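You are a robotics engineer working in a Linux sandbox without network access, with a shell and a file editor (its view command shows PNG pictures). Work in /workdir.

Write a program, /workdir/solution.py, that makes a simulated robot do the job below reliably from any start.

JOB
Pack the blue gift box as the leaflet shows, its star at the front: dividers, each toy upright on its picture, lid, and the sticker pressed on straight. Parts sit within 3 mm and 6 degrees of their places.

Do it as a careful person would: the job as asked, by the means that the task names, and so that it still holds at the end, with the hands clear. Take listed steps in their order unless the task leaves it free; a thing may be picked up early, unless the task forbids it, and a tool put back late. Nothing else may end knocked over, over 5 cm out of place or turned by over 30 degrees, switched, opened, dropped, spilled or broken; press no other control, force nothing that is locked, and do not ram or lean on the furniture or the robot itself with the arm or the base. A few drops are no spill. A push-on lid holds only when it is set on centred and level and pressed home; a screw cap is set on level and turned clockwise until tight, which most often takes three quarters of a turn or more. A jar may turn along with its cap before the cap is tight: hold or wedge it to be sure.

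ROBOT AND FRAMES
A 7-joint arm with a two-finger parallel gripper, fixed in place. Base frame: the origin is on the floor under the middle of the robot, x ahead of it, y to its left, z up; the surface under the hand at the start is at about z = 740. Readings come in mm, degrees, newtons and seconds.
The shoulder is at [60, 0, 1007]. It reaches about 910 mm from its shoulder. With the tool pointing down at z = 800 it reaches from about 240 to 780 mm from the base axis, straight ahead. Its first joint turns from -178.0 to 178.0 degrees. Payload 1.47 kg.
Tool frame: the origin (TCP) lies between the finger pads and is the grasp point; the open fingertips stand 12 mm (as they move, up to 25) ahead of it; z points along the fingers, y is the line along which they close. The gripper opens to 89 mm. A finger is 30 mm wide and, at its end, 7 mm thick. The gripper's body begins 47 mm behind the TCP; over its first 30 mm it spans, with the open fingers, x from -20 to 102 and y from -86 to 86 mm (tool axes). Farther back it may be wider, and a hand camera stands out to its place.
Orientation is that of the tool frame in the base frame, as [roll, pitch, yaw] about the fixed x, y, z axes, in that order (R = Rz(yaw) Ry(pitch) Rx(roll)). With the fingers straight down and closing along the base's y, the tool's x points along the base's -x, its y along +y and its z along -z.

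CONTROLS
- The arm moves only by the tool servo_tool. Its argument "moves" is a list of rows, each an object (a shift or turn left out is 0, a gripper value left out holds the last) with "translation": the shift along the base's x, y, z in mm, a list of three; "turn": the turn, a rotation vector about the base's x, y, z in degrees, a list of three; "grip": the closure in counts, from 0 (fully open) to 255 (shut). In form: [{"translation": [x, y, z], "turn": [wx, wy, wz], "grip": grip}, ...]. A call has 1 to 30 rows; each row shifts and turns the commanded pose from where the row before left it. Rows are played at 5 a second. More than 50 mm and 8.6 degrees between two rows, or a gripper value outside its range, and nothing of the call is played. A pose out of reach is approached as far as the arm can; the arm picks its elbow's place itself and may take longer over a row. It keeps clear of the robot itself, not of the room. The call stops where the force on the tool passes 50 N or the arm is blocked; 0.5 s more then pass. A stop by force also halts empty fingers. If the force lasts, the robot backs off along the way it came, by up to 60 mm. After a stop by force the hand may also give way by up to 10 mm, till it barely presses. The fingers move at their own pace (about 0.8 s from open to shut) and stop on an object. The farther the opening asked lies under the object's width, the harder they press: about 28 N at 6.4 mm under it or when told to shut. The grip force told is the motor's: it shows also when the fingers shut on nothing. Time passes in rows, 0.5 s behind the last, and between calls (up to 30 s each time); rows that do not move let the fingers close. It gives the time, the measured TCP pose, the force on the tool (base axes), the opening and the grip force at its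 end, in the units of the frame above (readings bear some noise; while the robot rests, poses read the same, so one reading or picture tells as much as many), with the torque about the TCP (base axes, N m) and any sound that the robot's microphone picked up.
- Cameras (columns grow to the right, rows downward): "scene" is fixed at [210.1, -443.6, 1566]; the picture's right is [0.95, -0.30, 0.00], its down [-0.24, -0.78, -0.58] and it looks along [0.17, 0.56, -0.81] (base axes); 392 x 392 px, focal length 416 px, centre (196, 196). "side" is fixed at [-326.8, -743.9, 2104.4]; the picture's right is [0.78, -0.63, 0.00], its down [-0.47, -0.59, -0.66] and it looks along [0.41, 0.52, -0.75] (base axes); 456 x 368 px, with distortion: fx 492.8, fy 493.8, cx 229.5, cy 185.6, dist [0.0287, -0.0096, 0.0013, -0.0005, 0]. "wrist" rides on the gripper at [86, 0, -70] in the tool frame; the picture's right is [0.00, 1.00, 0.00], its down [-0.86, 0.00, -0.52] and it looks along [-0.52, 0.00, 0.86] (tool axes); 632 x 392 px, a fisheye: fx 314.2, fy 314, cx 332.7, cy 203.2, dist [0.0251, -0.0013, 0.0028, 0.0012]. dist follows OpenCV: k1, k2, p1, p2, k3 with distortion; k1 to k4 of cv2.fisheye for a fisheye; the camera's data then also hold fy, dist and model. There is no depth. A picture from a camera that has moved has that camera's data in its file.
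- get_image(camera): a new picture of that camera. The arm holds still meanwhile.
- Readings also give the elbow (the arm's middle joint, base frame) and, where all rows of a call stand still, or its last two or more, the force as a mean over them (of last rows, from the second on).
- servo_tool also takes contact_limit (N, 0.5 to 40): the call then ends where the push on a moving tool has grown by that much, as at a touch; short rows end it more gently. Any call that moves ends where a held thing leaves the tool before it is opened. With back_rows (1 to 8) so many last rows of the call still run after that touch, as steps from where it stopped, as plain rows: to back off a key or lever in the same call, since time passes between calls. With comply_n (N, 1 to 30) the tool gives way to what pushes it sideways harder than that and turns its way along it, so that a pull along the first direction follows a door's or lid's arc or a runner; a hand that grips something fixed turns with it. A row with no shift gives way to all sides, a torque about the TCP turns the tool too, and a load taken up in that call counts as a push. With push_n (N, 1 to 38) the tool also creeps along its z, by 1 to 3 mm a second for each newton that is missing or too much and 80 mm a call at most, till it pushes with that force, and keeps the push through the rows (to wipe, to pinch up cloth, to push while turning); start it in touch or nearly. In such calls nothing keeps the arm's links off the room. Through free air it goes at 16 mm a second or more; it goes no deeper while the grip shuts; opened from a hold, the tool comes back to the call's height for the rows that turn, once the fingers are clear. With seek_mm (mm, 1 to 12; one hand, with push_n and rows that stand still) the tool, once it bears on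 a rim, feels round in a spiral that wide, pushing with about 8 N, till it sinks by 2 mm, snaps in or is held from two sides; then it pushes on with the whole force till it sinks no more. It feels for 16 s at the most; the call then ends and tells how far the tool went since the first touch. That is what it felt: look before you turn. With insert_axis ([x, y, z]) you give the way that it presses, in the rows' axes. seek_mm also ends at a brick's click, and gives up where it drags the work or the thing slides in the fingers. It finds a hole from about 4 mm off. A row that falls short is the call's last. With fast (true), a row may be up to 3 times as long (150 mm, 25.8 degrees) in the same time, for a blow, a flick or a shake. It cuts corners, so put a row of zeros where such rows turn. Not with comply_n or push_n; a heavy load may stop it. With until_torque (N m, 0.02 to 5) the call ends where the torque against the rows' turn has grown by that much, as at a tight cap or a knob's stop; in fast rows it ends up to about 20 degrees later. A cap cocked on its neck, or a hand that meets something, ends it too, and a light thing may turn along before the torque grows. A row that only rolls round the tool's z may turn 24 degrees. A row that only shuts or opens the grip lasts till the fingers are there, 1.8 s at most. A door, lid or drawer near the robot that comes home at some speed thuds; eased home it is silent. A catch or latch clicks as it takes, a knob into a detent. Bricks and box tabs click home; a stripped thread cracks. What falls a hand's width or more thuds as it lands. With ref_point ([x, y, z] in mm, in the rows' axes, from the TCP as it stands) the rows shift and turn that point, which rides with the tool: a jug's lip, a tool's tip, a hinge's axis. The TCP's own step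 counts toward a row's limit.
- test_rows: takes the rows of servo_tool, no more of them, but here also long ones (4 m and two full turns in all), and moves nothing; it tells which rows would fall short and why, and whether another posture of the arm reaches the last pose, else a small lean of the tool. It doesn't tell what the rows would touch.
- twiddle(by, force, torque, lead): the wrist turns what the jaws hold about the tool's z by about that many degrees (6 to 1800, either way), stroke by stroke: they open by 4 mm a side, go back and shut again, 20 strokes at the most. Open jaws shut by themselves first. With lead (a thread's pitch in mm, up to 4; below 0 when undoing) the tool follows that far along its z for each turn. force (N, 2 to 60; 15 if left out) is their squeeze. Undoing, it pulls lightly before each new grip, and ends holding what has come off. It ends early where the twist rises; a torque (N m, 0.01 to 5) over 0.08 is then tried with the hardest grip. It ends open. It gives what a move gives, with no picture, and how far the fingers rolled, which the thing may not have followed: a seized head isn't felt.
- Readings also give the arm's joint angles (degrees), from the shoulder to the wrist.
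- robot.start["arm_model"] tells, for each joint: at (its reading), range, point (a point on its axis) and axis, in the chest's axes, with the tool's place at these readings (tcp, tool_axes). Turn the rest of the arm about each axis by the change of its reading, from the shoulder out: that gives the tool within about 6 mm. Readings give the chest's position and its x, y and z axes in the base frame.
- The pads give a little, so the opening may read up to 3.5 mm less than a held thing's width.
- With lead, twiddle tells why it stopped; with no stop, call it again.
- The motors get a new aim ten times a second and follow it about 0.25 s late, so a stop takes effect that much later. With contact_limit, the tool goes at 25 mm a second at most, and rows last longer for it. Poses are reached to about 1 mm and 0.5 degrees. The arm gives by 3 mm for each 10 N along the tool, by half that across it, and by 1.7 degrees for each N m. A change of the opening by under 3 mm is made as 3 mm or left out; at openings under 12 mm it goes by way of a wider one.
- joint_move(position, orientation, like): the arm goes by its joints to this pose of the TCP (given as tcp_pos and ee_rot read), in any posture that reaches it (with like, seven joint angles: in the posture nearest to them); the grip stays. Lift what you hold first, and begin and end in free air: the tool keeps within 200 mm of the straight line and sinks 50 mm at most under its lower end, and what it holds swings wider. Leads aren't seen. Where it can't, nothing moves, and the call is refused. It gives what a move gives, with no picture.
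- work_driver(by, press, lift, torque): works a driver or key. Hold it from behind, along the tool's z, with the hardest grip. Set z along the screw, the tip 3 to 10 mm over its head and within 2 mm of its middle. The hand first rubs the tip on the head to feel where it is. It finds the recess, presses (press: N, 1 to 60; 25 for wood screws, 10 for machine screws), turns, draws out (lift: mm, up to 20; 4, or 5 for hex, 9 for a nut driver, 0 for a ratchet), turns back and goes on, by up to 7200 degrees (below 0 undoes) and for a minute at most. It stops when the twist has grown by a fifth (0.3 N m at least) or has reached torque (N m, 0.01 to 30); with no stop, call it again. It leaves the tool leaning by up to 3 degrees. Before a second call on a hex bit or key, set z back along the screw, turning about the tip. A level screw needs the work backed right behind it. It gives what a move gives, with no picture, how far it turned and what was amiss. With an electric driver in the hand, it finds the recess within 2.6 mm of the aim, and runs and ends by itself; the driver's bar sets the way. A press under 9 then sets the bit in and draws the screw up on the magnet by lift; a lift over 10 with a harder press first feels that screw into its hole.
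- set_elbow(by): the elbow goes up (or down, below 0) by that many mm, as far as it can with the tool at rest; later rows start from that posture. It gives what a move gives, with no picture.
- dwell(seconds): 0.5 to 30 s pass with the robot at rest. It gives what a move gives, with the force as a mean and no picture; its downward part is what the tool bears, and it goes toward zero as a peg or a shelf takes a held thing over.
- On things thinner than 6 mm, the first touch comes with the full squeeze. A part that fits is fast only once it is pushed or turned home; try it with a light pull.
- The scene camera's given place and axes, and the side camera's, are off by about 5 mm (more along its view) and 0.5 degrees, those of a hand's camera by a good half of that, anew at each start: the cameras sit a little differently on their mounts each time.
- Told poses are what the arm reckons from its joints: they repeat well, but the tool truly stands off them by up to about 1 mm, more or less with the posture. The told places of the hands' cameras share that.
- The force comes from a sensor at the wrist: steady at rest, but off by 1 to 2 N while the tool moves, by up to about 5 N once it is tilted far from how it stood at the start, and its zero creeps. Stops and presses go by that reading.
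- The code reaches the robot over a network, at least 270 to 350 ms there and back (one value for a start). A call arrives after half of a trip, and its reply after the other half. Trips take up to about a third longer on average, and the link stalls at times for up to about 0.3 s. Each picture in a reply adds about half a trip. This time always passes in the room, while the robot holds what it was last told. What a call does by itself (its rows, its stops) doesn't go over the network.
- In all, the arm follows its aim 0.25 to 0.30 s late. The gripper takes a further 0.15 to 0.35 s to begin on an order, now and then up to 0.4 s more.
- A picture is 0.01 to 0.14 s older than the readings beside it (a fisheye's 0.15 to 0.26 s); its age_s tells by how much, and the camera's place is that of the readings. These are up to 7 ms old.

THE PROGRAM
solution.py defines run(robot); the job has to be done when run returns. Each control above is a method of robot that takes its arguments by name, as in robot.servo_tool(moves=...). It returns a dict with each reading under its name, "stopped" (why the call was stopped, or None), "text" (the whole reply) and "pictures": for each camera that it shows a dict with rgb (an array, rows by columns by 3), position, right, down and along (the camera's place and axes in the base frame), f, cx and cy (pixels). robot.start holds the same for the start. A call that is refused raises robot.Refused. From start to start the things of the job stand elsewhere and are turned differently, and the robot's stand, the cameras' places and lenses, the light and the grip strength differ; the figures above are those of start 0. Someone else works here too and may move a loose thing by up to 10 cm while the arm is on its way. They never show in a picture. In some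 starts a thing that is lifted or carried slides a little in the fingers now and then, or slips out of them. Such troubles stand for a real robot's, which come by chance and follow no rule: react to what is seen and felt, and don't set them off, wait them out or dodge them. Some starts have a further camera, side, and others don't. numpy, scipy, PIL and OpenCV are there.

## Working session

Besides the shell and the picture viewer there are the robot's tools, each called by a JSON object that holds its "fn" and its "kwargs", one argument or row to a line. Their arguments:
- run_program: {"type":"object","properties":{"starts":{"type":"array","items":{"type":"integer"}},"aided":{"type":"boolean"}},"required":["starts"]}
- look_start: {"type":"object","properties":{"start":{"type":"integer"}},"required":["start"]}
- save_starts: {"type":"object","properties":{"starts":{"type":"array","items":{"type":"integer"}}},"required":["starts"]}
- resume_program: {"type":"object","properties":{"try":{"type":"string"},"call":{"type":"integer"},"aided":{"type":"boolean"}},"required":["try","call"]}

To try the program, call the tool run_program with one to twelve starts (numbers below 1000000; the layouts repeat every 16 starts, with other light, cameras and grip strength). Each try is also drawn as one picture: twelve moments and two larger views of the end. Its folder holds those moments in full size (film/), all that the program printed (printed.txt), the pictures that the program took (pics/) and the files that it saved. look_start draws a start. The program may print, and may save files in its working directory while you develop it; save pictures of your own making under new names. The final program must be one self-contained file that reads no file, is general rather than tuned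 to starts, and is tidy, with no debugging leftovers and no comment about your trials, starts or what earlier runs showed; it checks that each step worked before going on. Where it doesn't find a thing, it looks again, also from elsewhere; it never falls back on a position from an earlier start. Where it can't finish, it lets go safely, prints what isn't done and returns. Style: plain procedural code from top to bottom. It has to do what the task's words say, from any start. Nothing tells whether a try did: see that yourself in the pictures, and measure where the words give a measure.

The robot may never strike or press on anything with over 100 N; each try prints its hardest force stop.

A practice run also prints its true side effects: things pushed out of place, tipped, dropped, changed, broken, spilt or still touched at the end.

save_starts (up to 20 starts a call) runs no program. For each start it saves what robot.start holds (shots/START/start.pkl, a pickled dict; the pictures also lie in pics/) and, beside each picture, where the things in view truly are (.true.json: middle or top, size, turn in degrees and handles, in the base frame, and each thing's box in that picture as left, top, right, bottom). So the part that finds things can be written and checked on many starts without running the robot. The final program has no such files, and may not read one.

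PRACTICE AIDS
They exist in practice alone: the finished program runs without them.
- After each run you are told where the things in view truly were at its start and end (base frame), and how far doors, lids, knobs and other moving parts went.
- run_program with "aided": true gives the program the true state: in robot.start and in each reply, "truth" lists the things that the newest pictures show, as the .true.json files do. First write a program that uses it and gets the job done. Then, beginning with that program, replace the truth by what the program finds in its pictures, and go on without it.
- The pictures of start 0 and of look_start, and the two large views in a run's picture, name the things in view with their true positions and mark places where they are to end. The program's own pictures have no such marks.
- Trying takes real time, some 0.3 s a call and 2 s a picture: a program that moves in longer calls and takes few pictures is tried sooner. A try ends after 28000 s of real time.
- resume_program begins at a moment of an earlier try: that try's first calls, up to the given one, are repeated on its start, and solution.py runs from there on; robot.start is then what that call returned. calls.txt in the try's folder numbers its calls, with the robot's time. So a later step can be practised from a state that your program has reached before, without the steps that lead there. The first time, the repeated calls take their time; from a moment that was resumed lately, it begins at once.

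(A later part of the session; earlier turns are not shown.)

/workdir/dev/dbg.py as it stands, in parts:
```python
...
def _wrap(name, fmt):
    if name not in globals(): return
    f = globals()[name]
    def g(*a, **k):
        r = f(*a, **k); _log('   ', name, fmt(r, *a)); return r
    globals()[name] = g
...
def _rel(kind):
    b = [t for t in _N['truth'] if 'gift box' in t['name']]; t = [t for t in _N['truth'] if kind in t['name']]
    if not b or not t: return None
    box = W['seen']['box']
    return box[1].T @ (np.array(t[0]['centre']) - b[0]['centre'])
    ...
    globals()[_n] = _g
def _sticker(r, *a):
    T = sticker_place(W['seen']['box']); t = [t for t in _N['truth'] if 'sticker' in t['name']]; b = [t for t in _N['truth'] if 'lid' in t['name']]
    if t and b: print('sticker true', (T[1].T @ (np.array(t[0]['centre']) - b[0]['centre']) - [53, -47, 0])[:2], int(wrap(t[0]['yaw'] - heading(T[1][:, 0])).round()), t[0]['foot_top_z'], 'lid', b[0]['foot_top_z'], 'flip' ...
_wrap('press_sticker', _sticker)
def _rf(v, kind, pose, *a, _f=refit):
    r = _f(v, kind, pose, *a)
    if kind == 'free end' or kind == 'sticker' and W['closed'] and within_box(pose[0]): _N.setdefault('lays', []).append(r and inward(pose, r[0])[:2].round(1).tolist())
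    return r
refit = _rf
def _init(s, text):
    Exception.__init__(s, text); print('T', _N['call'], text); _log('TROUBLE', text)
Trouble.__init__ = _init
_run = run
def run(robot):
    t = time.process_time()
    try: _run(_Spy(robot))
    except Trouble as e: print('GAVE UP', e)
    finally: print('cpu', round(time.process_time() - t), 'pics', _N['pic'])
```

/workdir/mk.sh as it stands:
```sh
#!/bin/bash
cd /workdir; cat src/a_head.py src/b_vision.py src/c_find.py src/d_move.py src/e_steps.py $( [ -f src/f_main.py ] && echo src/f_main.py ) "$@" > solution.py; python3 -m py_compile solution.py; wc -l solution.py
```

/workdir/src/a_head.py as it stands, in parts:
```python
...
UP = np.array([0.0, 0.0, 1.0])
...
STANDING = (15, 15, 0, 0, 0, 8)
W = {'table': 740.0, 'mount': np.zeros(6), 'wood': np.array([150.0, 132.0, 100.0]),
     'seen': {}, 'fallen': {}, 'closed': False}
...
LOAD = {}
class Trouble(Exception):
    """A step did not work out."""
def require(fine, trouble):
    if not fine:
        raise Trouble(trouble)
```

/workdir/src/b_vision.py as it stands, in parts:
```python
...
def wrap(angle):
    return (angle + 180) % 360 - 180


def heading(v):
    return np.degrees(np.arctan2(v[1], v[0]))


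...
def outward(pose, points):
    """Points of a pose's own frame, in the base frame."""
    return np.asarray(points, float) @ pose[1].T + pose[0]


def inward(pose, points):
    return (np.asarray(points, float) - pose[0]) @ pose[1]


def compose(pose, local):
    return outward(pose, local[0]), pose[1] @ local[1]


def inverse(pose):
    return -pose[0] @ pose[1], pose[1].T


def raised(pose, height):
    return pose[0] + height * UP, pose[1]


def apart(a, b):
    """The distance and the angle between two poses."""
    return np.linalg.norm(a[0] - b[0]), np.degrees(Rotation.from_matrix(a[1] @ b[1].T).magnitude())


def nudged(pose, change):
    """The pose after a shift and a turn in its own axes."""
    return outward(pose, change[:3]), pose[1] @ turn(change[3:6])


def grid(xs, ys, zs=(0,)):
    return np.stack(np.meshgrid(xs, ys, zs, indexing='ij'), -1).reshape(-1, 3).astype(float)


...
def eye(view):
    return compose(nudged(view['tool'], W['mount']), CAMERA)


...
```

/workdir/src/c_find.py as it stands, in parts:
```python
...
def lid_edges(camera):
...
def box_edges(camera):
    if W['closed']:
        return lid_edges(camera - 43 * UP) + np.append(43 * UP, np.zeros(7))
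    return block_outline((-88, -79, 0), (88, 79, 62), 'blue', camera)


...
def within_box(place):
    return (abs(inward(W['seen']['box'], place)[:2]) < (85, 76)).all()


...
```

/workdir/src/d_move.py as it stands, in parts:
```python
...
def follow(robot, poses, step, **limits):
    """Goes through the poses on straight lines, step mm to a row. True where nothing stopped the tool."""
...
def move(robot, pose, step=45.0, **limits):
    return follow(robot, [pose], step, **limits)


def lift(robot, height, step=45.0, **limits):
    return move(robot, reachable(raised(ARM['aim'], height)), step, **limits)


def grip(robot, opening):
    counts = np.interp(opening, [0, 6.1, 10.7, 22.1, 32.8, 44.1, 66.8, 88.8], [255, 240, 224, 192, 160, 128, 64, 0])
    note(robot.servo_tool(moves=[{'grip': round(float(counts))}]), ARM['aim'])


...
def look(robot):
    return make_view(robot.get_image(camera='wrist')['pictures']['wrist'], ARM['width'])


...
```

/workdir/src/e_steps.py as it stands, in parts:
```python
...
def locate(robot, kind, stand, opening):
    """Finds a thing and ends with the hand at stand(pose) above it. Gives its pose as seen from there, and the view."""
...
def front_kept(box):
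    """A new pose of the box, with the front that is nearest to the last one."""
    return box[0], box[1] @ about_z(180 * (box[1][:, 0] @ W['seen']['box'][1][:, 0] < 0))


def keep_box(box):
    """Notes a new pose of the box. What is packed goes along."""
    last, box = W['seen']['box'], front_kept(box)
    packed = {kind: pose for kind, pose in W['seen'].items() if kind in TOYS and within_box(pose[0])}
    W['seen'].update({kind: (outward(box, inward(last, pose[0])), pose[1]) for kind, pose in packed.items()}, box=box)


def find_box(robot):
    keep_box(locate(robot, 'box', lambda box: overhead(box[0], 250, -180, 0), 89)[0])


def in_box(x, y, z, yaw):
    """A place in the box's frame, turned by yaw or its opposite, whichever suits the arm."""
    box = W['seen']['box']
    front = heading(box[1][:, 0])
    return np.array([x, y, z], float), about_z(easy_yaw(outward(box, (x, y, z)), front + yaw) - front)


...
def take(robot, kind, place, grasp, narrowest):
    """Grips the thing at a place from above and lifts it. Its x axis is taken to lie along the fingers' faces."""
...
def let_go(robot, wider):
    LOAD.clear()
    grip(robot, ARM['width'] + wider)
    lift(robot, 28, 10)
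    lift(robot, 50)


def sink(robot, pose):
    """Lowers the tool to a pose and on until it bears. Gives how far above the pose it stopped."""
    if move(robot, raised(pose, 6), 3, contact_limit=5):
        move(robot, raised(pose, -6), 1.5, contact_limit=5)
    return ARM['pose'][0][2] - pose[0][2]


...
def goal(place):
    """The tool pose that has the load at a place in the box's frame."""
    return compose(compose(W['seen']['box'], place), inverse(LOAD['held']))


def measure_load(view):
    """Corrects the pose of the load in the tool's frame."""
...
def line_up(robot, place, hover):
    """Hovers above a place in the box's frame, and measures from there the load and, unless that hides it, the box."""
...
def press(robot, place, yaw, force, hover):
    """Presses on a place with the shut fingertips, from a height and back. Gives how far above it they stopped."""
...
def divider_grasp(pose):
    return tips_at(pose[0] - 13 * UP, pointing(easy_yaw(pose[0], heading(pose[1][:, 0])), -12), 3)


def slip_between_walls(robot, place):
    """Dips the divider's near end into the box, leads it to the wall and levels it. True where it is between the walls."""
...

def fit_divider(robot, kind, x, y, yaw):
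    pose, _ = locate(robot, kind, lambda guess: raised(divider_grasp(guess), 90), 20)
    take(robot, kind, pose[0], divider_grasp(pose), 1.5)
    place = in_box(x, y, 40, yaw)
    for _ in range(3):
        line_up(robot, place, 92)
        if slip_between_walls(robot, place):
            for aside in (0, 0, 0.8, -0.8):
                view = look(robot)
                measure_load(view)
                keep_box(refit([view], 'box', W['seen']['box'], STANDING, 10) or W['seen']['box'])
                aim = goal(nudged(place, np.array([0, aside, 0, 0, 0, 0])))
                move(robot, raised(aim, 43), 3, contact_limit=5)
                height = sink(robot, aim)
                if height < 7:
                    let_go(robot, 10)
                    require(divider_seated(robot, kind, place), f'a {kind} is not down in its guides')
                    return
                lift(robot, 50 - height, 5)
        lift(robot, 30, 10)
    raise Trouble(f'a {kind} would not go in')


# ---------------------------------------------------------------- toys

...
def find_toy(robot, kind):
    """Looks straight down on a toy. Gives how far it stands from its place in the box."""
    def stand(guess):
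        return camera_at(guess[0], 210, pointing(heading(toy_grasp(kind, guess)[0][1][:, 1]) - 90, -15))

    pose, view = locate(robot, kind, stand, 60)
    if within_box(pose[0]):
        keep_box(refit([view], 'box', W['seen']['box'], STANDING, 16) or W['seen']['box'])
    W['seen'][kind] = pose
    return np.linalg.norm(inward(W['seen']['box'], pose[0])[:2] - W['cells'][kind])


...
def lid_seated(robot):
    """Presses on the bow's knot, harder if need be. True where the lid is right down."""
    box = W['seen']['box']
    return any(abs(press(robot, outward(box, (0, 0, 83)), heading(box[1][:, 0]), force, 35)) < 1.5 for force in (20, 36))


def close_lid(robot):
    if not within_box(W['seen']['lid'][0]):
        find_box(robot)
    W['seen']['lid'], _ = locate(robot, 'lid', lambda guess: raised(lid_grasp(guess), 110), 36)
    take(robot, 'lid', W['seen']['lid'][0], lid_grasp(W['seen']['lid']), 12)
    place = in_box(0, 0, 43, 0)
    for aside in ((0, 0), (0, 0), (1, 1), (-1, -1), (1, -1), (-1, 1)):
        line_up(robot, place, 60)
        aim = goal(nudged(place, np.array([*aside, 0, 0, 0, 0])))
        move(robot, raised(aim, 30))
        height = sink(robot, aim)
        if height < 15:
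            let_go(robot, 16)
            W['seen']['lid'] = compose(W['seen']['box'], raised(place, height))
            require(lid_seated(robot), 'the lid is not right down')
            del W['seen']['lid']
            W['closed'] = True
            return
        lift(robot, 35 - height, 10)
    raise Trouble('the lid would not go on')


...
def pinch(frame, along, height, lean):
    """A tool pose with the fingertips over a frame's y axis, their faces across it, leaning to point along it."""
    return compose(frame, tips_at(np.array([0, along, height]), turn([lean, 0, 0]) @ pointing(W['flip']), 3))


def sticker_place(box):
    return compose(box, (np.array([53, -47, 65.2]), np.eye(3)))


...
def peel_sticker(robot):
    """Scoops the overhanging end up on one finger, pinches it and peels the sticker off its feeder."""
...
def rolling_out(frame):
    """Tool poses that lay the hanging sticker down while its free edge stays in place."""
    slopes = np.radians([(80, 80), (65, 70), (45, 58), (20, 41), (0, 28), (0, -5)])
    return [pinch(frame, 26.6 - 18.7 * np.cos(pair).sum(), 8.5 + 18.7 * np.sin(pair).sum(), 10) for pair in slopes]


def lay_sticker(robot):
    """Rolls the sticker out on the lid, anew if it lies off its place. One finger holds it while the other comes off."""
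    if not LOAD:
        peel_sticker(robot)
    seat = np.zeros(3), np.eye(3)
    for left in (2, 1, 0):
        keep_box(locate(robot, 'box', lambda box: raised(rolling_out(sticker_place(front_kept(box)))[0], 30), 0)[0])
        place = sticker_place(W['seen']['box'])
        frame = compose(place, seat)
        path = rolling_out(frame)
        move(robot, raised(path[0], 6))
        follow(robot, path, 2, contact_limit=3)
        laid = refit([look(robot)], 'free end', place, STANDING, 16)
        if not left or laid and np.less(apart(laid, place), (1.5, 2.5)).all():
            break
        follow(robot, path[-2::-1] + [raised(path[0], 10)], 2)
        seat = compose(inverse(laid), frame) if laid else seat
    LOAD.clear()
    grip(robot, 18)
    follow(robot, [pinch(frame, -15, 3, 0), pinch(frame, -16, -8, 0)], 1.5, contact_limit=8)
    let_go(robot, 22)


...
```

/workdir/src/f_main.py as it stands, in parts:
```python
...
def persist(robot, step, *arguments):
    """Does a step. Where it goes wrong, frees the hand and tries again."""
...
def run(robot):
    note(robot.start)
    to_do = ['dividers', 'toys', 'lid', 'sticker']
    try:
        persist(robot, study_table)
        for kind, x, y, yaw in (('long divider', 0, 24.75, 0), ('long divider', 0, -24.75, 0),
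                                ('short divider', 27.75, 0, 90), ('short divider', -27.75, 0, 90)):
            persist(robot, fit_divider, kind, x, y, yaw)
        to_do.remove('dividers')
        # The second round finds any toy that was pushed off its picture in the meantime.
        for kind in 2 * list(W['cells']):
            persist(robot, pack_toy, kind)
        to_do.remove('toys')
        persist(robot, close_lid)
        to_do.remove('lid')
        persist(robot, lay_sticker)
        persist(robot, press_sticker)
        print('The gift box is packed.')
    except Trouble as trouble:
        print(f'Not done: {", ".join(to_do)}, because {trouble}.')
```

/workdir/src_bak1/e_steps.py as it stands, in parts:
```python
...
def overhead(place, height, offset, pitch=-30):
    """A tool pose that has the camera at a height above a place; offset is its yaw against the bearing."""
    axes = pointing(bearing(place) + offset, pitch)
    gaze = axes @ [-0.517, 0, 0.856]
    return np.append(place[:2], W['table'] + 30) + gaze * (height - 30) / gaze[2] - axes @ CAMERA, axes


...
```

```bash
cd /workdir; python3 - <<'E'
def sub(f,a,b):
    s=open(f).read(); assert s.count(a)==1,(f,a,s.count(a)); open(f,'w').write(s.replace(a,b))
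sub('src/c_find.py',"""        return lid_edges(camera - 43 * UP) + np.append(43 * UP, np.zeros(7))
""","""        rows = lid_edges(camera - 44 * UP)
        return rows[rows[:, 2] > 1] + np.append(44 * UP, np.zeros(7))
""")
E='src/e_steps.py'
sub(E,"""def in_box(x, y, z, yaw):""",'''def box_stayed(view):
    """Notes the box's pose in a view. True where it is about where it was."""
    last = W['seen']['box']
    box = refit([view], 'box', last, STANDING, 16)
    if box:
        keep_box(box)
    return bool(box) and apart(box, last)[0] < 5


def holds(robot, check, *arguments):
    """Makes a check by touch. Where it fails the box may have been moved, so that is found anew for a second one."""
    if check(robot, *arguments):
        return True
    find_box(robot)
    return check(robot, *arguments)


def in_box(x, y, z, yaw):''')
s=open(E).read()
i=s.index('def fit_divider'); j=s.index('# ---------------------------------------------------------------- toys')
s=s[:i]+'''def slide_down(robot, place):
    """Lowers the divider from between the walls into its guides. True where it went down."""
    for aside in (0, 0, 0.8, -0.8):
        view = look(robot)
        measure_load(view)
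        if not box_stayed(view):
            break
        aim = goal(nudged(place, np.array([0, aside, 0, 0, 0, 0])))
        move(robot, raised(aim, 43), 3, contact_limit=5)
        height = sink(robot, aim)
        if height < 7:
            return True
        lift(robot, 50 - height, 5)
    return False


def fit_divider(robot, kind, x, y, yaw):
    pose, _ = locate(robot, kind, lambda guess: raised(divider_grasp(guess), 90), 20)
    take(robot, kind, pose[0], divider_grasp(pose), 1.5)
    place = in_box(x, y, 40, yaw)
    for _ in range(3):
        line_up(robot, place, 92)
        if slip_between_walls(robot, place) and slide_down(robot, place):
            let_go(robot, 10)
            require(holds(robot, divider_seated, kind, place), f'a {kind} is not down in its guides')
            return
        lift(robot, 40, 10)
    raise Trouble(f'a {kind} would not go in')


'''+s[j:]
open(E,'w').write(s)
sub(E,"""    if within_box(pose[0]):
        keep_box(refit([view], 'box', W['seen']['box'], STANDING, 16) or W['seen']['box'])
""","""    if within_box(pose[0]) and not box_stayed(view):
        find_box(robot)
""")
sub(E,"""            W['seen']['lid'] = compose(W['seen']['box'], raised(place, height))
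            require(lid_seated(robot), 'the lid is not right down')
            del W['seen']['lid']
            W['closed'] = True
            return
""","""            del W['seen']['lid']
            W['closed'] = True
            return
""")
sub(E,"""    if not within_box(W['seen']['lid'][0]):
        find_box(robot)
""","""    find_box(robot)
""")
sub(E,"""def close_lid(robot):""","""def press_lid(robot):
    require(holds(robot, lid_seated), 'the lid is not right down')


def close_lid(robot):""")
s=open(E).read()
i=s.index('def lay_sticker')
s=s[:i]+'''def roll_out(robot):
    """Rolls the sticker out on the lid, anew where it lies off its place. Gives the frame in which it was laid."""
    seat = np.zeros(3), np.eye(3)
    for _ in range(4):
        keep_box(locate(robot, 'box', lambda box: raised(rolling_out(sticker_place(box))[0], 30), 0)[0])
        frame = compose(sticker_place(W['seen']['box']), seat)
        path = rolling_out(frame)
        move(robot, raised(path[0], 6))
        follow(robot, path, 2, contact_limit=3)
        view = look(robot)
        laid = box_stayed(view) and refit([view], 'free end', sticker_place(W['seen']['box']), STANDING, 16)
        if laid and np.less(apart(laid, sticker_place(W['seen']['box'])), (1.5, 2.5)).all():
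            return frame
        follow(robot, path[-2::-1] + [raised(path[0], 10)], 2)
        seat = compose(inverse(laid), frame) if laid else seat
    raise Trouble('the sticker would not lie on its place')


def lay_sticker(robot):
    """Puts the sticker on the lid. One finger holds it down while the other comes off its glue."""
    if not LOAD:
        peel_sticker(robot)
    frame = roll_out(robot)
    LOAD.clear()
    grip(robot, 18)
    follow(robot, [pinch(frame, -15, 3, 0), pinch(frame, -16, -8, 0)], 1.5, contact_limit=8)
    let_go(robot, 22)


def find_sticker(robot):
    """Looks down on the closed box. Gives the sticker's pose."""
    box, view = locate(robot, 'box', lambda guess: overhead(sticker_place(guess)[0], 220, -180, -15), 89)
    keep_box(box)
    sticker = refit([view], 'sticker', sticker_place(box), STANDING, 16)
    require(sticker, 'the sticker is not on the lid')
    return sticker


def press_sticker(robot):
    """Presses the sticker on all over, and tries the lid once more."""
    before = find_sticker(robot)
    for spot in outward(before, grid((-7, 7), (20, 7, -7, -20))):
        require(abs(press(robot, spot, heading(before[1][:, 0]), 12, 25)) < 3, 'the sticker was not felt')
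    press_lid(robot)
    after = find_sticker(robot)
    require(apart(before, after)[0] < 12, 'the box moved under the fingers')
    return np.less(apart(after, sticker_place(W['seen']['box'])), (3, 6)).all()
'''
s=s.replace("return compose(box, (np.array([53, -47, 65.2]), np.eye(3)))","return compose(front_kept(box), (np.array([53, -47, 65.5]), np.eye(3)))")
open(E,'w').write(s)
sub('src/f_main.py',"""        persist(robot, close_lid)
""","""        persist(robot, close_lid)
        persist(robot, press_lid)
""")
sub('src/f_main.py',"""        persist(robot, press_sticker)
""","""        require(persist(robot, press_sticker), 'the sticker is not straight on its place')
""")
s=open('dev/dbg.py').read()
i=s.index('def _sticker'); j=s.index('def _init')
s=s[:i]+'''def _sticker(r, *a):
    t = [t for t in _N['truth'] if 'sticker' in t['name']]; b = [t for t in _N['truth'] if 'lid' in t['name']]; R = W['seen']['box'][1]
    if t and b: print('sticker true', (R.T @ (np.array(t[0]['centre']) - b[0]['centre']) - [53, -47, 0])[:2], int(wrap(t[0]['yaw'] - heading(R[:, 0])).round()), t[0]['foot_top_z'], 'lid', b[0]['foot_top_z'], 'flip', W['flip'], 'lays', _N.get('lays'))
_wrap('press_sticker', _sticker)
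def _rf(v, kind, pose, *a, _f=refit):
    r = _f(v, kind, pose, *a)
    if kind == 'free end' or kind == 'sticker' and W['closed'] and within_box(pose[0]): _N.setdefault('lays', []).append(r and inward(pose, r[0])[:2].round(1).tolist())
    return r
refit = _rf
def _toys(robot, _f=close_lid):
    if 'said' not in _N:
        _N['said'] = 1; print('toys', ' '.join(f"{k[:4]} {v}" for k, v in _N['all'].items()), 'table', round(W['table'], 1))
    return _f(robot)
close_lid = _toys
def _ft(robot, kind, _f=find_toy):
    r = _f(robot, kind); e = _rel(kind)
    _N['all'][kind] = f"{r:.1f}/{np.nan if e is None else np.linalg.norm(e[:2] - W['cells'][kind]):.1f}"
    return r
find_toy = _ft
'''+s[j:]
open('dev/dbg.py','w').write(s)
E
./mk.sh dev/dbg.py
```

```text
1305 solution.py
```

{"fn": "run_program", "kwargs": {
  "starts": [200,201,202,203,204,205],
  "aided": true
}}

```text
start 200: the program ran to its end; ended at 1251 s after 725 calls; force stops 1, the hardest at 67 N; side effects: none; picture: runs/031_start200/film.png
truly, at the start (base frame, mm): toy gift box middle [502.0, 278.0, 771.0], turned -96.0 degrees; long divider middle [330.0, 536.0, 763.0], turned -82.0 degrees; short divider middle [296.0, 531.0, 763.0], turned -82.0 degrees; long divider middle [397.0, 546.0, 763.0], turned -82.0 degrees; short divider middle [363.0, 541.0, 763.0], turned -82.0 degrees; wooden skittle middle [600.0, 86.0, 766.0], turned -174.0 degrees; wooden tree middle [313.0, 152.0, 766.0], turned 140.0 degrees; wooden rocket middle [316.0, 354.0, 766.0], turned -98.0 degrees; wooden bell middle [395.0, 46.0, 766.0], turned 126.0 degrees; wooden lighthouse middle [490.0, -126.0, 766.0], turned 26.0 degrees; wooden toadstool middle [308.0, 216.0, 766.0], turned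 -3.0 degrees; wooden drum middle [351.0, -74.0, 763.0], turned 168.0 degrees; wooden cupcake middle [348.0, -203.0, 766.0], turned -98.0 degrees; wooden tower middle [506.0, 94.0, 766.0], turned 84.0 degrees; ribboned lid middle [530.0, 542.0, 762.0], turned -92.0 degrees; gift sticker middle [593.0, -28.0, 816.0], turned -97.0 degrees
truly, at the end (base frame, mm): toy gift box middle [507.0, 285.0, 771.0], turned -95.0 degrees; long divider middle [531.0, 283.0, 762.0], turned -95.0 degrees; short divider middle [509.0, 312.0, 762.0], turned 175.0 degrees; long divider middle [482.0, 287.0, 762.0], turned -95.0 degrees; short divider middle [505.0, 257.0, 762.0], turned 175.0 degrees; wooden skittle middle [560.0, 336.0, 770.0], turned 170.0 degrees; wooden tree middle [556.0, 281.0, 770.0], turned 111.0 degrees; wooden rocket middle [552.0, 226.0, 770.0], turned -159.0 degrees; wooden bell middle [512.0, 341.0, 770.0], turned -159.0 degrees; wooden lighthouse middle [508.0, 285.0, 770.0], turned 41.0 degrees; wooden toadstool middle [502.0, 229.0, 770.0], turned 42.0 degrees; wooden drum middle [351.0, -74.0, 763.0], turned 168.0 degrees; wooden cupcake middle [578.0, 173.0, 758.0], turned 122.0 degrees; wooden tower middle [452.0, 234.0, 770.0], turned 69.0 degrees; ribboned lid middle [530.0, 542.0, 762.0], turned -92.0 degrees; gift sticker middle [593.0, -28.0, 816.0], turned -97.0 degrees
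! 192 move<lift<take rocket 832 4: the held thing left the too
T 192 the rocket slipped out of the fingers
T 268 the skittle is not on its picture
! 403 swing<travel<line_up cupcake 981 left the tool; the commanded p heard: thud
T 403 the cupcake slipped out of the fingers
! 442 swing<travel<locate None 939 e tool passed its limit at 67 
T 442 the arm met something on its way
T 510 the cupcake was not found
T 576 the cupcake was not found
T 644 the cupcake was not found
T 712 the cupcake was not found
Not done: toys, lid, sticker, because the cupcake was not found.
cpu 83 pics 141

start 201: the program ran to its end; ended at 1017 s after 577 calls; force stops 0; side effects: none; picture: runs/031_start201/film.png
truly, at the start (base frame, mm): toy gift box middle [493.0, 156.0, 771.0], turned -84.0 degrees; long divider middle [333.0, 381.0, 763.0], turned -91.0 degrees; short divider middle [299.0, 382.0, 763.0], turned -91.0 degrees; long divider middle [401.0, 380.0, 763.0], turned -91.0 degrees; short divider middle [367.0, 381.0, 763.0], turned -91.0 degrees; wooden skittle middle [318.0, -296.0, 766.0], turned 100.0 degrees; wooden tree middle [405.0, -73.0, 766.0], turned -85.0 degrees; wooden rocket middle [362.0, 241.0, 766.0], turned 109.0 degrees; wooden bell middle [313.0, 168.0, 766.0], turned 150.0 degrees; wooden lighthouse middle [592.0, 294.0, 766.0], turned 68.0 degrees; wooden toadstool middle [491.0, -67.0, 766.0], turned 15.0 degrees; wooden drum middle [585.0, -16.0, 763.0], turned 92.0 degrees; wooden cupcake middle [356.0, 13.0, 766.0], turned 94.0 degrees; wooden tower middle [296.0, -159.0, 766.0], turned -63.0 degrees; ribboned lid middle [520.0, 432.0, 762.0], turned 92.0 degrees; gift sticker middle [538.0, -145.0, 816.0], turned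 -82.0 degrees
truly, at the end (base frame, mm): toy gift box middle [496.0, 163.0, 771.0], turned -83.0 degrees; long divider middle [520.0, 167.0, 762.0], turned -83.0 degrees; short divider middle [493.0, 191.0, 762.0], turned -173.0 degrees; long divider middle [472.0, 160.0, 762.0], turned -83.0 degrees; short divider middle [500.0, 136.0, 762.0], turned -173.0 degrees; wooden skittle middle [538.0, 225.0, 770.0], turned 160.0 degrees; wooden tree middle [545.0, 171.0, 770.0], turned -70.0 degrees; wooden rocket middle [551.0, 116.0, 770.0], turned 79.0 degrees; wooden bell middle [488.0, 218.0, 770.0], turned -150.0 degrees; wooden lighthouse middle [496.0, 165.0, 770.0], turned 53.0 degrees; wooden toadstool middle [502.0, 109.0, 770.0], turned 135.0 degrees; wooden drum middle [439.0, 213.0, 767.0], turned 107.0 degrees; wooden cupcake middle [446.0, 158.0, 770.0], turned 94.0 degrees; wooden tower middle [454.0, 102.0, 770.0], turned -18.0 degrees; ribboned lid middle [496.0, 164.0, 806.0], turned 97.0 degrees; gift sticker middle [457.0, 105.0, 805.0], turned -82.0 degrees
toys rock 1.6/2.3 tree 1.0/0.6 skit 0.8/1.0 toad 0.8/1.2 ligh 1.2/1.4 bell 0.9/1.3 towe 0.4/0.5 cupc 1.1/1.0 drum 0.1/0.8 table 740.1
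sticker true [0.3 0.5] 0 [805.0, 806.0] lid [784.0, 829.0] flip 180 lays [[0.8, 1.1], [0.3, 0.3], [0.3, 0.3]]
The gift box is packed.
cpu 70 pics 82

start 202: the program ran to its end; ended at 1251 s after 717 calls; force stops 0; side effects: none; picture: runs/031_start202/film.png
truly, at the start (base frame, mm): toy gift box middle [327.0, 506.0, 771.0], turned 53.0 degrees; long divider middle [2.0, 618.0, 763.0], turned -55.0 degrees; short divider middle [-25.0, 598.0, 763.0], turned -55.0 degrees; long divider middle [58.0, 657.0, 763.0], turned -55.0 degrees; short divider middle [30.0, 637.0, 763.0], turned -55.0 degrees; wooden skittle middle [455.0, 76.0, 766.0], turned 45.0 degrees; wooden tree middle [571.0, 207.0, 766.0], turned -154.0 degrees; wooden rocket middle [460.0, 415.0, 766.0], turned -117.0 degrees; wooden bell middle [403.0, 314.0, 766.0], turned -69.0 degrees; wooden lighthouse middle [483.0, 352.0, 766.0], turned 127.0 degrees; wooden toadstool middle [274.0, 340.0, 766.0], turned -173.0 degrees; wooden drum middle [108.0, 407.0, 763.0], turned -103.0 degrees; wooden cupcake middle [330.0, 266.0, 766.0], turned -22.0 degrees; wooden tower middle [436.0, 247.0, 766.0], turned -173.0 degrees; ribboned lid middle [150.0, 739.0, 762.0], turned -45.0 degrees; gift sticker middle [596.0, 446.0, 816.0], turned -66.0 degrees
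truly, at the end (base frame, mm): toy gift box middle [329.0, 517.0, 771.0], turned 55.0 degrees; long divider middle [309.0, 532.0, 762.0], turned -125.0 degrees; short divider middle [313.0, 495.0, 762.0], turned -35.0 degrees; long divider middle [349.0, 503.0, 762.0], turned -125.0 degrees; short divider middle [344.0, 540.0, 762.0], turned -35.0 degrees; wooden skittle middle [257.0, 502.0, 770.0], turned 180.0 degrees; wooden tree middle [288.0, 547.0, 770.0], turned -29.0 degrees; wooden rocket middle [321.0, 592.0, 770.0], turned -11.0 degrees; wooden bell middle [296.0, 473.0, 770.0], turned -54.0 degrees; wooden lighthouse middle [329.0, 518.0, 770.0], turned -127.0 degrees; wooden toadstool middle [361.0, 563.0, 770.0], turned -173.0 degrees; wooden drum middle [108.0, 407.0, 763.0], turned -103.0 degrees; wooden cupcake middle [345.0, 182.0, 756.0], turned 31.0 degrees; wooden tower middle [402.0, 535.0, 770.0], turned -80.0 degrees; ribboned lid middle [150.0, 739.0, 762.0], turned -45.0 degrees; gift sticker middle [596.0, 446.0, 816.0], turned -66.0 degrees
T 331 the fingers missed the tower
! 382 move<lift<take cupcake 878 3: the held thing left the too
T 382 the cupcake slipped out of the fingers
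T 451 the cupcake was not found
T 514 the cupcake was not found
T 577 the cupcake was not found
T 640 the cupcake was not found
T 709 the cupcake was not found
Not done: toys, lid, sticker, because the cupcake was not found.
cpu 84 pics 144

start 203: the program ran to its end; ended at 1497 s after 867 calls; force stops 0; side effects: tb label is still touched; picture: runs/031_start203/film.png
truly, at the start (base frame, mm): toy gift box middle [270.0, 491.0, 771.0], turned 59.0 degrees; long divider middle [-12.0, 574.0, 763.0], turned -46.0 degrees; short divider middle [-37.0, 550.0, 763.0], turned -46.0 degrees; long divider middle [37.0, 620.0, 763.0], turned -46.0 degrees; short divider middle [12.0, 597.0, 763.0], turned -46.0 degrees; wooden skittle middle [142.0, 405.0, 766.0], turned 48.0 degrees; wooden tree middle [449.0, 295.0, 766.0], turned -93.0 degrees; wooden rocket middle [366.0, 199.0, 766.0], turned -135.0 degrees; wooden bell middle [446.0, 49.0, 766.0], turned 159.0 degrees; wooden lighthouse middle [453.0, 396.0, 766.0], turned 23.0 degrees; wooden toadstool middle [191.0, 339.0, 766.0], turned 101.0 degrees; wooden drum middle [350.0, 315.0, 763.0], turned -21.0 degrees; wooden cupcake middle [69.0, 471.0, 766.0], turned 167.0 degrees; wooden tower middle [540.0, 253.0, 766.0], turned -28.0 degrees; ribboned lid middle [155.0, 671.0, 762.0], turned -45.0 degrees; gift sticker middle [536.0, 325.0, 816.0], turned -50.0 degrees
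truly, at the end (base frame, mm): toy gift box middle [277.0, 487.0, 771.0], turned 61.0 degrees; long divider middle [256.0, 498.0, 762.0], turned -119.0 degrees; short divider middle [291.0, 511.0, 762.0], turned -29.0 degrees; long divider middle [299.0, 475.0, 762.0], turned -119.0 degrees; short divider middle [264.0, 462.0, 762.0], turned -29.0 degrees; wooden skittle middle [207.0, 461.0, 770.0], turned 125.0 degrees; wooden tree middle [234.0, 510.0, 770.0], turned 14.0 degrees; wooden rocket middle [260.0, 559.0, 770.0], turned -12.0 degrees; wooden bell middle [250.0, 438.0, 770.0], turned -154.0 degrees; wooden lighthouse middle [277.0, 486.0, 770.0], turned 115.0 degrees; wooden toadstool middle [303.0, 535.0, 770.0], turned 89.0 degrees; wooden drum middle [294.0, 415.0, 767.0], turned 87.0 degrees; wooden cupcake middle [321.0, 462.0, 770.0], turned -131.0 degrees; wooden tower middle [347.0, 511.0, 770.0], turned 49.0 degrees; ribboned lid middle [246.0, 488.0, 822.0], turned -125.0 degrees; gift sticker middle [308.0, 531.0, 934.0], turned 54.0 degrees
toys rock 0.2/0.4 tree 0.8/0.7 skit 0.6/0.1 toad 0.5/0.9 ligh 1.1/1.4 bell 0.9/1.4 towe 0.3/0.2 cupc 0.5/0.5 drum 0.9/1.3 table 740.0
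T 550 the box was not found
T 612 the box was not found
T 674 the box was not found
T 736 the box was not found
T 798 the box was not found
T 860 the box was not found
Not done: sticker, because the box was not found.
cpu 108 pics 191

start 204: the program ran to its end; ended at 973 s after 602 calls; force stops 0; side effects: none; picture: runs/031_start204/film.png
truly, at the start (base frame, mm): toy gift box middle [455.0, 254.0, 771.0], turned -87.0 degrees; long divider middle [330.0, 476.0, 763.0], turned -95.0 degrees; short divider middle [296.0, 479.0, 763.0], turned -95.0 degrees; long divider middle [398.0, 471.0, 763.0], turned -95.0 degrees; short divider middle [364.0, 474.0, 763.0], turned -95.0 degrees; wooden skittle middle [296.0, 222.0, 766.0], turned -65.0 degrees; wooden tree middle [527.0, 67.0, 766.0], turned -86.0 degrees; wooden rocket middle [475.0, -137.0, 766.0], turned -123.0 degrees; wooden bell middle [322.0, 75.0, 766.0], turned 166.0 degrees; wooden lighthouse middle [589.0, 155.0, 766.0], turned 119.0 degrees; wooden toadstool middle [411.0, -205.0, 766.0], turned -98.0 degrees; wooden drum middle [389.0, 31.0, 763.0], turned 142.0 degrees; wooden cupcake middle [302.0, 163.0, 766.0], turned -158.0 degrees; wooden tower middle [447.0, -56.0, 766.0], turned 99.0 degrees; ribboned lid middle [535.0, 493.0, 762.0], turned 99.0 degrees; gift sticker middle [582.0, -81.0, 816.0], turned -122.0 degrees
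truly, at the end (base frame, mm): toy gift box middle [456.0, 258.0, 771.0], turned -86.0 degrees; long divider middle [431.0, 256.0, 762.0], turned -86.0 degrees; short divider middle [454.0, 285.0, 762.0], turned -176.0 degrees; long divider middle [480.0, 259.0, 762.0], turned -86.0 degrees; short divider middle [457.0, 230.0, 762.0], turned -176.0 degrees; wooden skittle middle [296.0, 222.0, 766.0], turned -65.0 degrees; wooden tree middle [500.0, 250.0, 772.0], turned 26.0 degrees; wooden rocket middle [509.0, 206.0, 770.0], turned -108.0 degrees; wooden bell middle [322.0, 75.0, 766.0], turned 166.0 degrees; wooden lighthouse middle [589.0, 155.0, 766.0], turned 119.0 degrees; wooden toadstool middle [411.0, -205.0, 766.0], turned -98.0 degrees; wooden drum middle [389.0, 31.0, 763.0], turned 142.0 degrees; wooden cupcake middle [302.0, 163.0, 766.0], turned -158.0 degrees; wooden tower middle [447.0, -56.0, 766.0], turned 99.0 degrees; ribboned lid middle [535.0, 493.0, 762.0], turned 99.0 degrees; gift sticker middle [582.0, -81.0, 816.0], turned -122.0 degrees
! 52 move<lift<take long divider 868 3: the held thing left the too
T 52 the long divider slipped out of the fingers
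! 229 swing<travel<line_up tree 930 left the tool; the commanded p
T 229 the tree slipped out of the fingers
T 302 the tree was not found
T 375 the tree was not found
T 448 the tree was not found
T 521 the tree was not found
T 594 the tree was not found
Not done: toys, lid, sticker, because the tree was not found.
cpu 83 pics 132

start 205: the program ran to its end; ended at 936 s after 508 calls; force stops 0; side effects: none; picture: runs/031_start205/film.png
truly, at the start (base frame, mm): toy gift box middle [286.0, 537.0, 771.0], turned 44.0 degrees; long divider middle [33.0, 543.0, 763.0], turned -43.0 degrees; short divider middle [10.0, 518.0, 763.0], turned -43.0 degrees; long divider middle [79.0, 593.0, 763.0], turned -43.0 degrees; short divider middle [56.0, 568.0, 763.0], turned -43.0 degrees; wooden skittle middle [358.0, 306.0, 766.0], turned -52.0 degrees; wooden tree middle [538.0, 307.0, 766.0], turned -19.0 degrees; wooden rocket middle [269.0, 336.0, 766.0], turned -1.0 degrees; wooden bell middle [470.0, 278.0, 766.0], turned -95.0 degrees; wooden lighthouse middle [222.0, 635.0, 766.0], turned 43.0 degrees; wooden toadstool middle [299.0, 216.0, 766.0], turned -40.0 degrees; wooden drum middle [95.0, 436.0, 763.0], turned -35.0 degrees; wooden cupcake middle [473.0, 182.0, 766.0], turned 99.0 degrees; wooden tower middle [383.0, 450.0, 766.0], turned -86.0 degrees; ribboned lid middle [112.0, 735.0, 762.0], turned -43.0 degrees; gift sticker middle [540.0, 411.0, 816.0], turned -30.0 degrees
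truly, at the end (base frame, mm): toy gift box middle [289.0, 559.0, 771.0], turned 43.0 degrees; long divider middle [273.0, 577.0, 762.0], turned -137.0 degrees; short divider middle [269.0, 540.0, 762.0], turned -47.0 degrees; long divider middle [306.0, 541.0, 762.0], turned -137.0 degrees; short divider middle [310.0, 578.0, 762.0], turned -47.0 degrees; wooden skittle middle [217.0, 558.0, 770.0], turned 38.0 degrees; wooden tree middle [256.0, 594.0, 770.0], turned 85.0 degrees; wooden rocket middle [297.0, 633.0, 770.0], turned 73.0 degrees; wooden bell middle [249.0, 521.0, 770.0], turned -80.0 degrees; wooden lighthouse middle [290.0, 560.0, 770.0], turned 45.0 degrees; wooden toadstool middle [330.0, 597.0, 770.0], turned -40.0 degrees; wooden drum middle [286.0, 489.0, 767.0], turned 10.0 degrees; wooden cupcake middle [325.0, 523.0, 770.0], turned -156.0 degrees; wooden tower middle [365.0, 560.0, 770.0], turned -12.0 degrees; ribboned lid middle [112.0, 735.0, 762.0], turned -43.0 degrees; gift sticker middle [540.0, 411.0, 816.0], turned -30.0 degrees
T 233 the tree is not on its picture
T 411 the cupcake is not on its picture
T 441 the drum is not on its picture
T 451 the fingers met something at the drum
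T 461 the fingers met something at the drum
T 471 the fingers met something at the drum
T 481 the fingers met something at the drum
T 505 the drum is not on its picture
Not done: toys, lid, sticker, because the drum is not on its picture.
cpu 58 pics 69
```

```bash
cd /workdir; show(){ grep -n "" runs/$1/log.txt | sed -E 's/ q \[[^]]*\]//; s/ +/ /g; s/\[ /[/g' | awk -v a="#$2 " -v n=$3 'index($0,a)&&!f{f=1} f&&n-->0' | cut -c1-${4:-165}; echo; }; declare -f show > dev/show.sh; show 031_start200 186 12; show 031_start200 397 10; show 031_start202 377 9;  show 031_start204 223 10; show 031_start204 47 8
```

```text
256:#186 p028 locate<find_toy<pack_toy 
257: refit rocket [316.2 354.4 765.7] [0. 0. 0.] d [-2.3 1.4 0. ] q 0.82 TRUE [316.0, 354.0, 766.0] -98.0 tilt 0
258: find_toy rocket 268.9 
259: #187 358s grip<open_to<pack_toy [280.4, 299.8, 854.2] F [0.2, -0.8, 1.0] w 36.8
260: #188 359s move<travel<take [316.9, 353.3, 862.5] F [-0.7, -0.4, 0.4] w 36.8
261: #189 360s move<take<pack_toy [315.4, 354.7, 830.2] F [-0.6, -0.9, 0.2] w 36.8
262: #190 362s move<take<pack_toy [316.8, 354.1, 802.5] F [-0.9, -0.1, 0.7] w 36.8
263: #191 364s grip<take<pack_toy [316.6, 354.1, 802.6] F [-0.9, -0.3, 0.6] w 21.6
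264: #192 366s move<lift<take [316.4, 354.3, 832.1] F [-0.5, -0.7, 0.4] w 0.0 STOP 4: the held thing left the tool; th
265:TROUBLE the rocket slipped out of the fingers
266: #193 367s grip<let_go<free_hand [316.5, 354.2, 832.0] F [-0.6, -0.8, 0.3] w 10.0
267: #194 368s move<lift<let_go [316.5, 353.8, 860.0] F [-0.5, -0.7, 0.4] w 10.0

540: #397 709s move<take<pack_toy [347.1, -201.9, 829.7] F [-0.9, -0.6, 0.5] w 36.0
541: #398 712s move<take<pack_toy [346.9, -202.6, 802.2] F [-0.3, -0.4, 0.4] w 36.0
542: #399 713s grip<take<pack_toy [347.1, -203.0, 802.2] F [-0.3, -0.7, 0.2] w 21.2
543: #400 715s move<lift<take [347.1, -202.7, 832.1] F [-0.8, -0.6, -0.5] w 21.2
544: #401 716s move<lift<take [347.9, -202.2, 877.4] F [-0.7, -0.8, -0.3] w 21.2
545: #402 718s move<lift<travel [347.3, -202.4, 929.2] F [-0.7, -0.6, -0.1] w 21.2
546: #403 719s swing<travel<line_up [452.2, -79.0, 981.0] F [2.3, 17.2, 2.0] w 0.0 STOP left the tool; the commanded pose i heard: thud
547:TROUBLE the cupcake slipped out of the fingers
548: #404 721s grip<let_go<free_hand [448.1, -96.6, 981.8] F [-0.8, -0.8, 0.3] w 10.0
549: #405 722s move<lift<let_go [447.8, -96.5, 1009.7] F [-0.8, -0.6, 0.1] w 10.0

508: #377 714s move<travel<take [329.5, 267.5, 862.8] F [0.6, 0.8, 0.3] w 36.0
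509: #378 715s move<take<pack_toy [329.4, 267.5, 830.8] F [-0.1, 0.3, 0.3] w 36.0
510: #379 717s move<take<pack_toy [329.5, 267.8, 803.0] F [0.1, 0.4, 0.6] w 36.0
511: #380 719s grip<take<pack_toy [329.3, 267.7, 802.9] F [0.2, 0.6, 0.5] w 21.7
512: #381 721s move<lift<take [329.8, 267.9, 834.0] F [0.5, 0.5, 0.3] w 21.7
513: #382 722s move<lift<take [329.3, 267.7, 877.8] F [0.2, 0.5, 0.3] w 0.0 STOP 3: the held thing left the tool; th
514:TROUBLE the cupcake slipped out of the fingers
515: #383 724s grip<let_go<free_hand [329.3, 267.7, 878.1] F [0.1, 0.5, 0.3] w 9.9
516: #384 725s move<lift<let_go [329.4, 267.5, 905.9] F [0.2, 0.7, 0.1] w 9.9

305: #223 404s move<take<pack_toy [527.6, 67.1, 831.7] F [0.6, 0.1, 0.0] w 31.9
306: #224 406s move<take<pack_toy [528.0, 67.1, 803.0] F [0.6, -0.1, 0.3] w 31.9
307: #225 407s grip<take<pack_toy [527.9, 67.0, 802.9] F [0.5, -0.1, 0.4] w 18.7
308: #226 409s move<lift<take [527.2, 67.1, 832.7] F [0.1, -0.3, -0.5] w 18.7
309: #227 410s move<lift<take [527.7, 67.0, 878.2] F [0.5, -0.5, 0.0] w 18.7
310: #228 411s move<lift<travel [527.5, 68.1, 929.6] F [0.4, 0.2, -0.4] w 18.7
311: #229 413s swing<travel<line_up [511.2, 240.3, 929.7] F [-0.9, 2.4, 0.2] w 0.0 STOP left the tool; the commanded pose i
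312:TROUBLE the tree slipped out of the fingers
313: #230 414s grip<let_go<free_hand [512.6, 236.2, 929.9] F [0.9, -0.2, -0.1] w 10.1
314: #231 416s move<lift<let_go [512.5, 236.0, 958.6] F [0.7, 0.1, 0.2] w 10.1

63: #47 96s move<travel<take [397.5, 466.1, 853.0] F [0.3, 0.1, 0.2] w 19.9
64: #48 97s move<take<fit_divider [397.0, 466.1, 820.2] F [0.2, 0.1, -0.1] w 19.9
65: #49 99s move<take<fit_divider [397.4, 466.5, 792.4] F [0.0, -0.3, 0.0] w 19.9
66: #50 101s grip<take<fit_divider [397.3, 466.4, 792.5] F [0.0, -0.3, 0.1] w 2.9
67: #51 102s move<lift<take [396.9, 466.2, 822.7] F [0.2, -0.1, -0.1] w 2.9
68: #52 104s move<lift<take [397.7, 466.2, 867.6] F [0.3, -0.3, -0.2] w 0.0 STOP 3: the held thing left the tool; th
69:TROUBLE the long divider slipped out of the fingers
70: #53 105s grip<let_go<free_hand [397.7, 466.2, 867.5] F [0.3, -0.2, -0.2] w 10.1
```

```bash
cd /workdir; . dev/show.sh 2>/dev/null || true; grep -n "close_lid\|lid_seated\|  press\|sink" runs/031_start203/log.txt | tail -32 | sed -E 's/ q \[[^]]*\]//; s/ +/ /g; s/\[ /[/g' | cut -c1-165; grep -n "refit lid\|measure_load lid" runs/031_start203/log.txt | sed -E 's/ +/ /g'; grep -n -B3 -A2 "#442 " runs/031_start200/log.txt | sed -E 's/ +/ /g' | cut -c1-220
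```

```text
364: #268 496s move<sink<pack_toy [298.3, 542.6, 806.9] F [-0.2, -0.3, 0.1] w 31.2 STOP 9: the force on the tool changed by
365: sink -0.0
397: #293 537s move<sink<pack_toy [269.7, 495.5, 814.1] F [-0.5, 0.0, -0.5] w 18.6
398: #294 540s move<sink<pack_toy [270.1, 495.3, 806.9] F [-0.3, 0.0, 0.0] w 18.6 STOP 9: the force on the tool changed by
399: sink 0.0
429: #317 577s move<sink<pack_toy [241.0, 447.9, 813.1] F [-0.4, -0.4, -0.6] w 12.9
430: #318 580s move<sink<pack_toy [240.8, 448.0, 805.9] F [-0.4, -0.4, 0.0] w 12.9 STOP 9: the force on the tool changed by
431: sink -1.0
461: #341 616s move<sink<pack_toy [339.6, 513.7, 815.4] F [-0.5, -0.5, -0.5] w 27.4
462: #342 619s move<sink<pack_toy [339.5, 514.1, 808.8] F [-0.2, -0.4, 0.0] w 27.4 STOP 9: the force on the tool changed by
463: sink -0.2
495: #367 662s move<sink<pack_toy [312.1, 469.1, 813.4] F [-0.6, -0.3, -0.7] w 21.7
496: #368 665s move<sink<pack_toy [312.2, 469.7, 807.0] F [-0.6, -0.1, -0.3] w 21.7 STOP 9: the force on the tool changed by
497: sink 0.1
527: #391 704s move<sink<pack_toy [285.9, 426.6, 815.8] F [-0.6, -0.1, -0.6] w 31.5
528: #392 706s move<sink<pack_toy [286.2, 427.3, 810.7] F [-0.6, -0.1, -0.4] w 31.5 STOP 8: the force on the tool changed by
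529: sink 1.0
600:#433 p062 locate<find_box<close_lid 
606:#438 p063 locate<close_lid 
609: #440 785s move<take<close_lid [154.5, 672.1, 823.2] F [-0.4, 0.0, 0.4] w 36.9
610: #441 787s move<take<close_lid [153.5, 669.3, 788.6] F [-0.6, -0.3, -1.0] w 36.9
611: #442 790s grip<take<close_lid [153.7, 669.5, 789.1] F [-0.4, -0.1, 1.5] w 18.6
617:#448 p064 line_up<close_lid HELD ribboned lid [1.1 0.7 26.1] tilt 0 w 18.6
620: #449 800s move<close_lid [269.1, 493.5, 863.1] F [-0.7, 0.2, -1.3] w 18.6
621: #450 803s move<sink<close_lid [269.6, 494.2, 838.8] F [-0.6, -0.1, 0.7] w 18.6
622: #451 806s move<sink<close_lid [269.5, 494.3, 833.0] F [-0.4, 0.0, 0.5] w 18.6 STOP 9: the force on the tool changed by
623: sink 0.7
624: #452 808s grip<let_go<close_lid [269.2, 493.1, 831.9] F [-0.6, 0.2, -0.6] w 35.3
629: #457 816s move<press<lid_seated [269.0, 493.4, 849.1] F [-0.4, -0.1, -0.4] w 0.0
630: #458 820s move<press<lid_seated [269.7, 493.9, 848.0] F [-1.0, -1.1, 2.0] w 0.0 STOP 15: the force on the tool changed b
632: press 0.6
633: lid_seated True
607: refit lid [154.1 670.7 740.7] [ 0. 0. 135.] d [0.2 0.1 0. ] q 0.97 TRUE [155.0, 671.0, 762.0] -45.0 tilt 0
618: refit lid [269.4 495.1 841.8] [ 0.4 -0.3 -120.9] d [-0.3 -0.2 -1.4] q 0.94 TRUE [270.0, 495.0, 865.0] -121.0 tilt 0
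619: measure_load lid [ 1. -0.2 49.3] [-179.7 0.2 179.8]
588-#440 p064 locate<find_toy<pack_toy 
589- refit cupcake None d None q 0.21 TRUE [578.0, 173.0, 758.0] 122.0 tilt 77
590- #441 782s move<lift<travel [558.8, 229.8, 928.8] F [-0.9, -0.3, -0.5] w 59.6 q [34, 17, -5, 101, -14, 63, 101]
591: #442 786s swing<travel<locate [810.3, 88.7, 938.6] F [-9.8, -1.1, 5.5] w 57.6 q [4, 52, 3, 47, 0, 63, -5] STOP e tool passed its limit at 67 N (th
592-TROUBLE the arm met something on its way
593- #443 789s grip<let_go<free_hand [810.4, 87.8, 939.4] F [-1.4, 0.7, 2.0] w 68.4 q [4, 52, 4, 48, 0, 63, -6]
```

```bash
cd /workdir; . dev/show.sh; show 031_start203 469 50 150 | grep -v "swing<"
```

```text
644: #469 843s grip<peel_sticker<lay_sticker [513.1, 306.3, 837.9] F [-0.2, -0.3, -0.6] w 0.4
645: #470 846s move<peel_sticker<lay_sticker [505.6, 300.0, 869.1] F [-0.2, -0.2, -0.8] w 0.4
646: #471 849s peel_sticker<lay_sticker [516.0, 307.9, 949.4] F [-0.4, -0.1, -0.5] w 0.4
647:#472 p066 peel_sticker<lay_sticker 
648: refit sticker None d None q 0.00 TRUE [521.0, 313.0, 908.0] -50.0 tilt 80
650: #474 854s move<travel<locate [324.4, 523.5, 905.7] F [-0.5, 0.1, -0.5] w 0.4
651:#475 p067 locate<roll_out<lay_sticker HELD gift sticker [-1.8 -0.2 42.4] tilt 80 w 0.4
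652: refit box [270.1 495.4 740. ] [0. 0. 58.6] d [1. -0. 0.] q 1.00 TRUE [270.0, 496.0, 771.0] 59.0 tilt 0
653: #476 856s move<roll_out<lay_sticker [324.1, 523.7, 881.6] F [-0.6, -0.1, -0.6] w 0.4
654: #477 863s roll_out<lay_sticker [349.3, 508.8, 843.8] F [-0.2, 0.8, -0.6] w 0.4
655: #478 864s roll_out<lay_sticker [350.3, 508.4, 837.9] F [-1.2, 0.9, 0.7] w 0.4
656:#479 p068 roll_out<lay_sticker HELD gift sticker [-0.7 -18.8 27.7] tilt 0 w 0.4
657: refit box [270.5 495.6 740. ] [0. 0. 58.8] d [0.4 -0.2 0. ] q 0.97 TRUE [270.0, 496.0, 771.0] 59.0 tilt 0
658: refit free end [338.4 516.4 805.5] [0. 0. 65.3] d [-0. -0.2 0. ] q 0.56 TRUE [330.0, 520.0, 814.0] 59.0 tilt 0
659: #480 872s roll_out<lay_sticker [324.7, 524.5, 875.2] F [0.3, -0.4, -1.7] w 0.4
660: #481 874s roll_out<lay_sticker [324.7, 524.4, 884.7] F [0.0, 0.1, -2.2] w 0.4
661: #482 875s move<travel<locate [324.2, 524.3, 905.7] F [-0.6, 0.5, -2.6] w 0.4
662:#483 p069 locate<roll_out<lay_sticker HELD gift sticker [-0.4 -8.6 38.8] tilt 76 w 0.4
663: refit box [268.7 492.9 740. ] [0. 0. 58.8] d [-3.2 0.2 0. ] q 0.52 TRUE [274.0, 494.0, 771.0] 58.0 tilt 0
664: #484 878s move<roll_out<lay_sticker [323.7, 523.8, 881.4] F [0.8, 0.0, 0.2] w 0.4
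665: #485 885s roll_out<lay_sticker [346.6, 505.5, 844.1] F [-1.8, 1.8, 1.2] w 0.4
666: #486 886s roll_out<lay_sticker [346.9, 504.5, 842.1] F [-1.4, 0.6, 0.8] w 0.4 STOP 4: the force on the tool changed by
667:#487 p070 roll_out<lay_sticker HELD gift sticker [-1.1 -18.7 27.7] tilt 5 w 0.4
668: refit box [256.5 485.3 740. ] [0. 0. 58.2] d [-12.9 6.5 0. ] q 0.58 TRUE [280.0, 489.0, 771.0] 58.0 tilt 0
669: #488 894s roll_out<lay_sticker [322.8, 524.8, 880.5] F [-0.5, -0.1, -0.7] w 0.4
670: #489 896s roll_out<lay_sticker [322.5, 523.8, 885.3] F [-1.1, -1.2, -1.9] w 0.4
671: #490 897s move<travel<locate [311.2, 514.3, 905.8] F [-1.0, 0.0, -1.7] w 0.4
672:#491 p071 locate<roll_out<lay_sticker HELD gift sticker [-0. -9.5 42.1] tilt 74 w 0.4
673: refit box None d None q 0.32 TRUE [277.0, 487.0, 771.0] 61.0 tilt 0
674: #492 899s move<lift<travel [311.1, 514.1, 930.1] F [-0.8, -0.2, -1.3] w 0.4
676: #494 903s move<travel<guesses [241.6, 489.3, 963.2] F [-0.4, 0.1, -0.8] w 0.4
677:#495 p072 guesses<locate<roll_out HELD gift sticker [-2.3 -0.1 44.4] tilt 90 w 0.4
679: #497 911s move<travel<guesses [270.0, 475.7, 963.2] F [-0.6, -0.3, -0.4] w 0.4
680:#498 p073 guesses<locate<roll_out HELD gift sticker [-1.4 -0.1 44.8] tilt 90 w 0.4
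681: seek box [([247.0, 486.0], 0.42), ([247.0, 487.0], 0.38)]
683: #500 917s move<travel<locate [303.9, 511.3, 917.9] F [-0.5, -0.3, -0.4] w 0.4
684:#501 p074 locate<roll_out<lay_sticker HELD gift sticker [-1. 0.1 44.6] tilt 80 w 0.4
685: refit box None d None q 0.28 TRUE [277.0, 487.0, 771.0] 61.0 tilt 0
687: #503 922s move<travel<survey [-87.6, 404.1, 1055.7] F [-0.6, 0.0, -0.4] w 0.4
688:#504 p075 survey<guesses<locate HELD gift sticker [-0.9 0.2 44.2] tilt 90 w 0.4
690: #506 927s move<travel<survey [135.2, 423.1, 1055.2] F [-0.5, -0.1, -0.4] w 0.4
691:#507 p076 survey<guesses<locate HELD gift sticker [-0.2 0.5 43.8] tilt 90 w 0.4
693: #509 931s move<travel<survey [336.2, 329.6, 1055.2] F [-0.5, 0.0, -0.5] w 0.4
```

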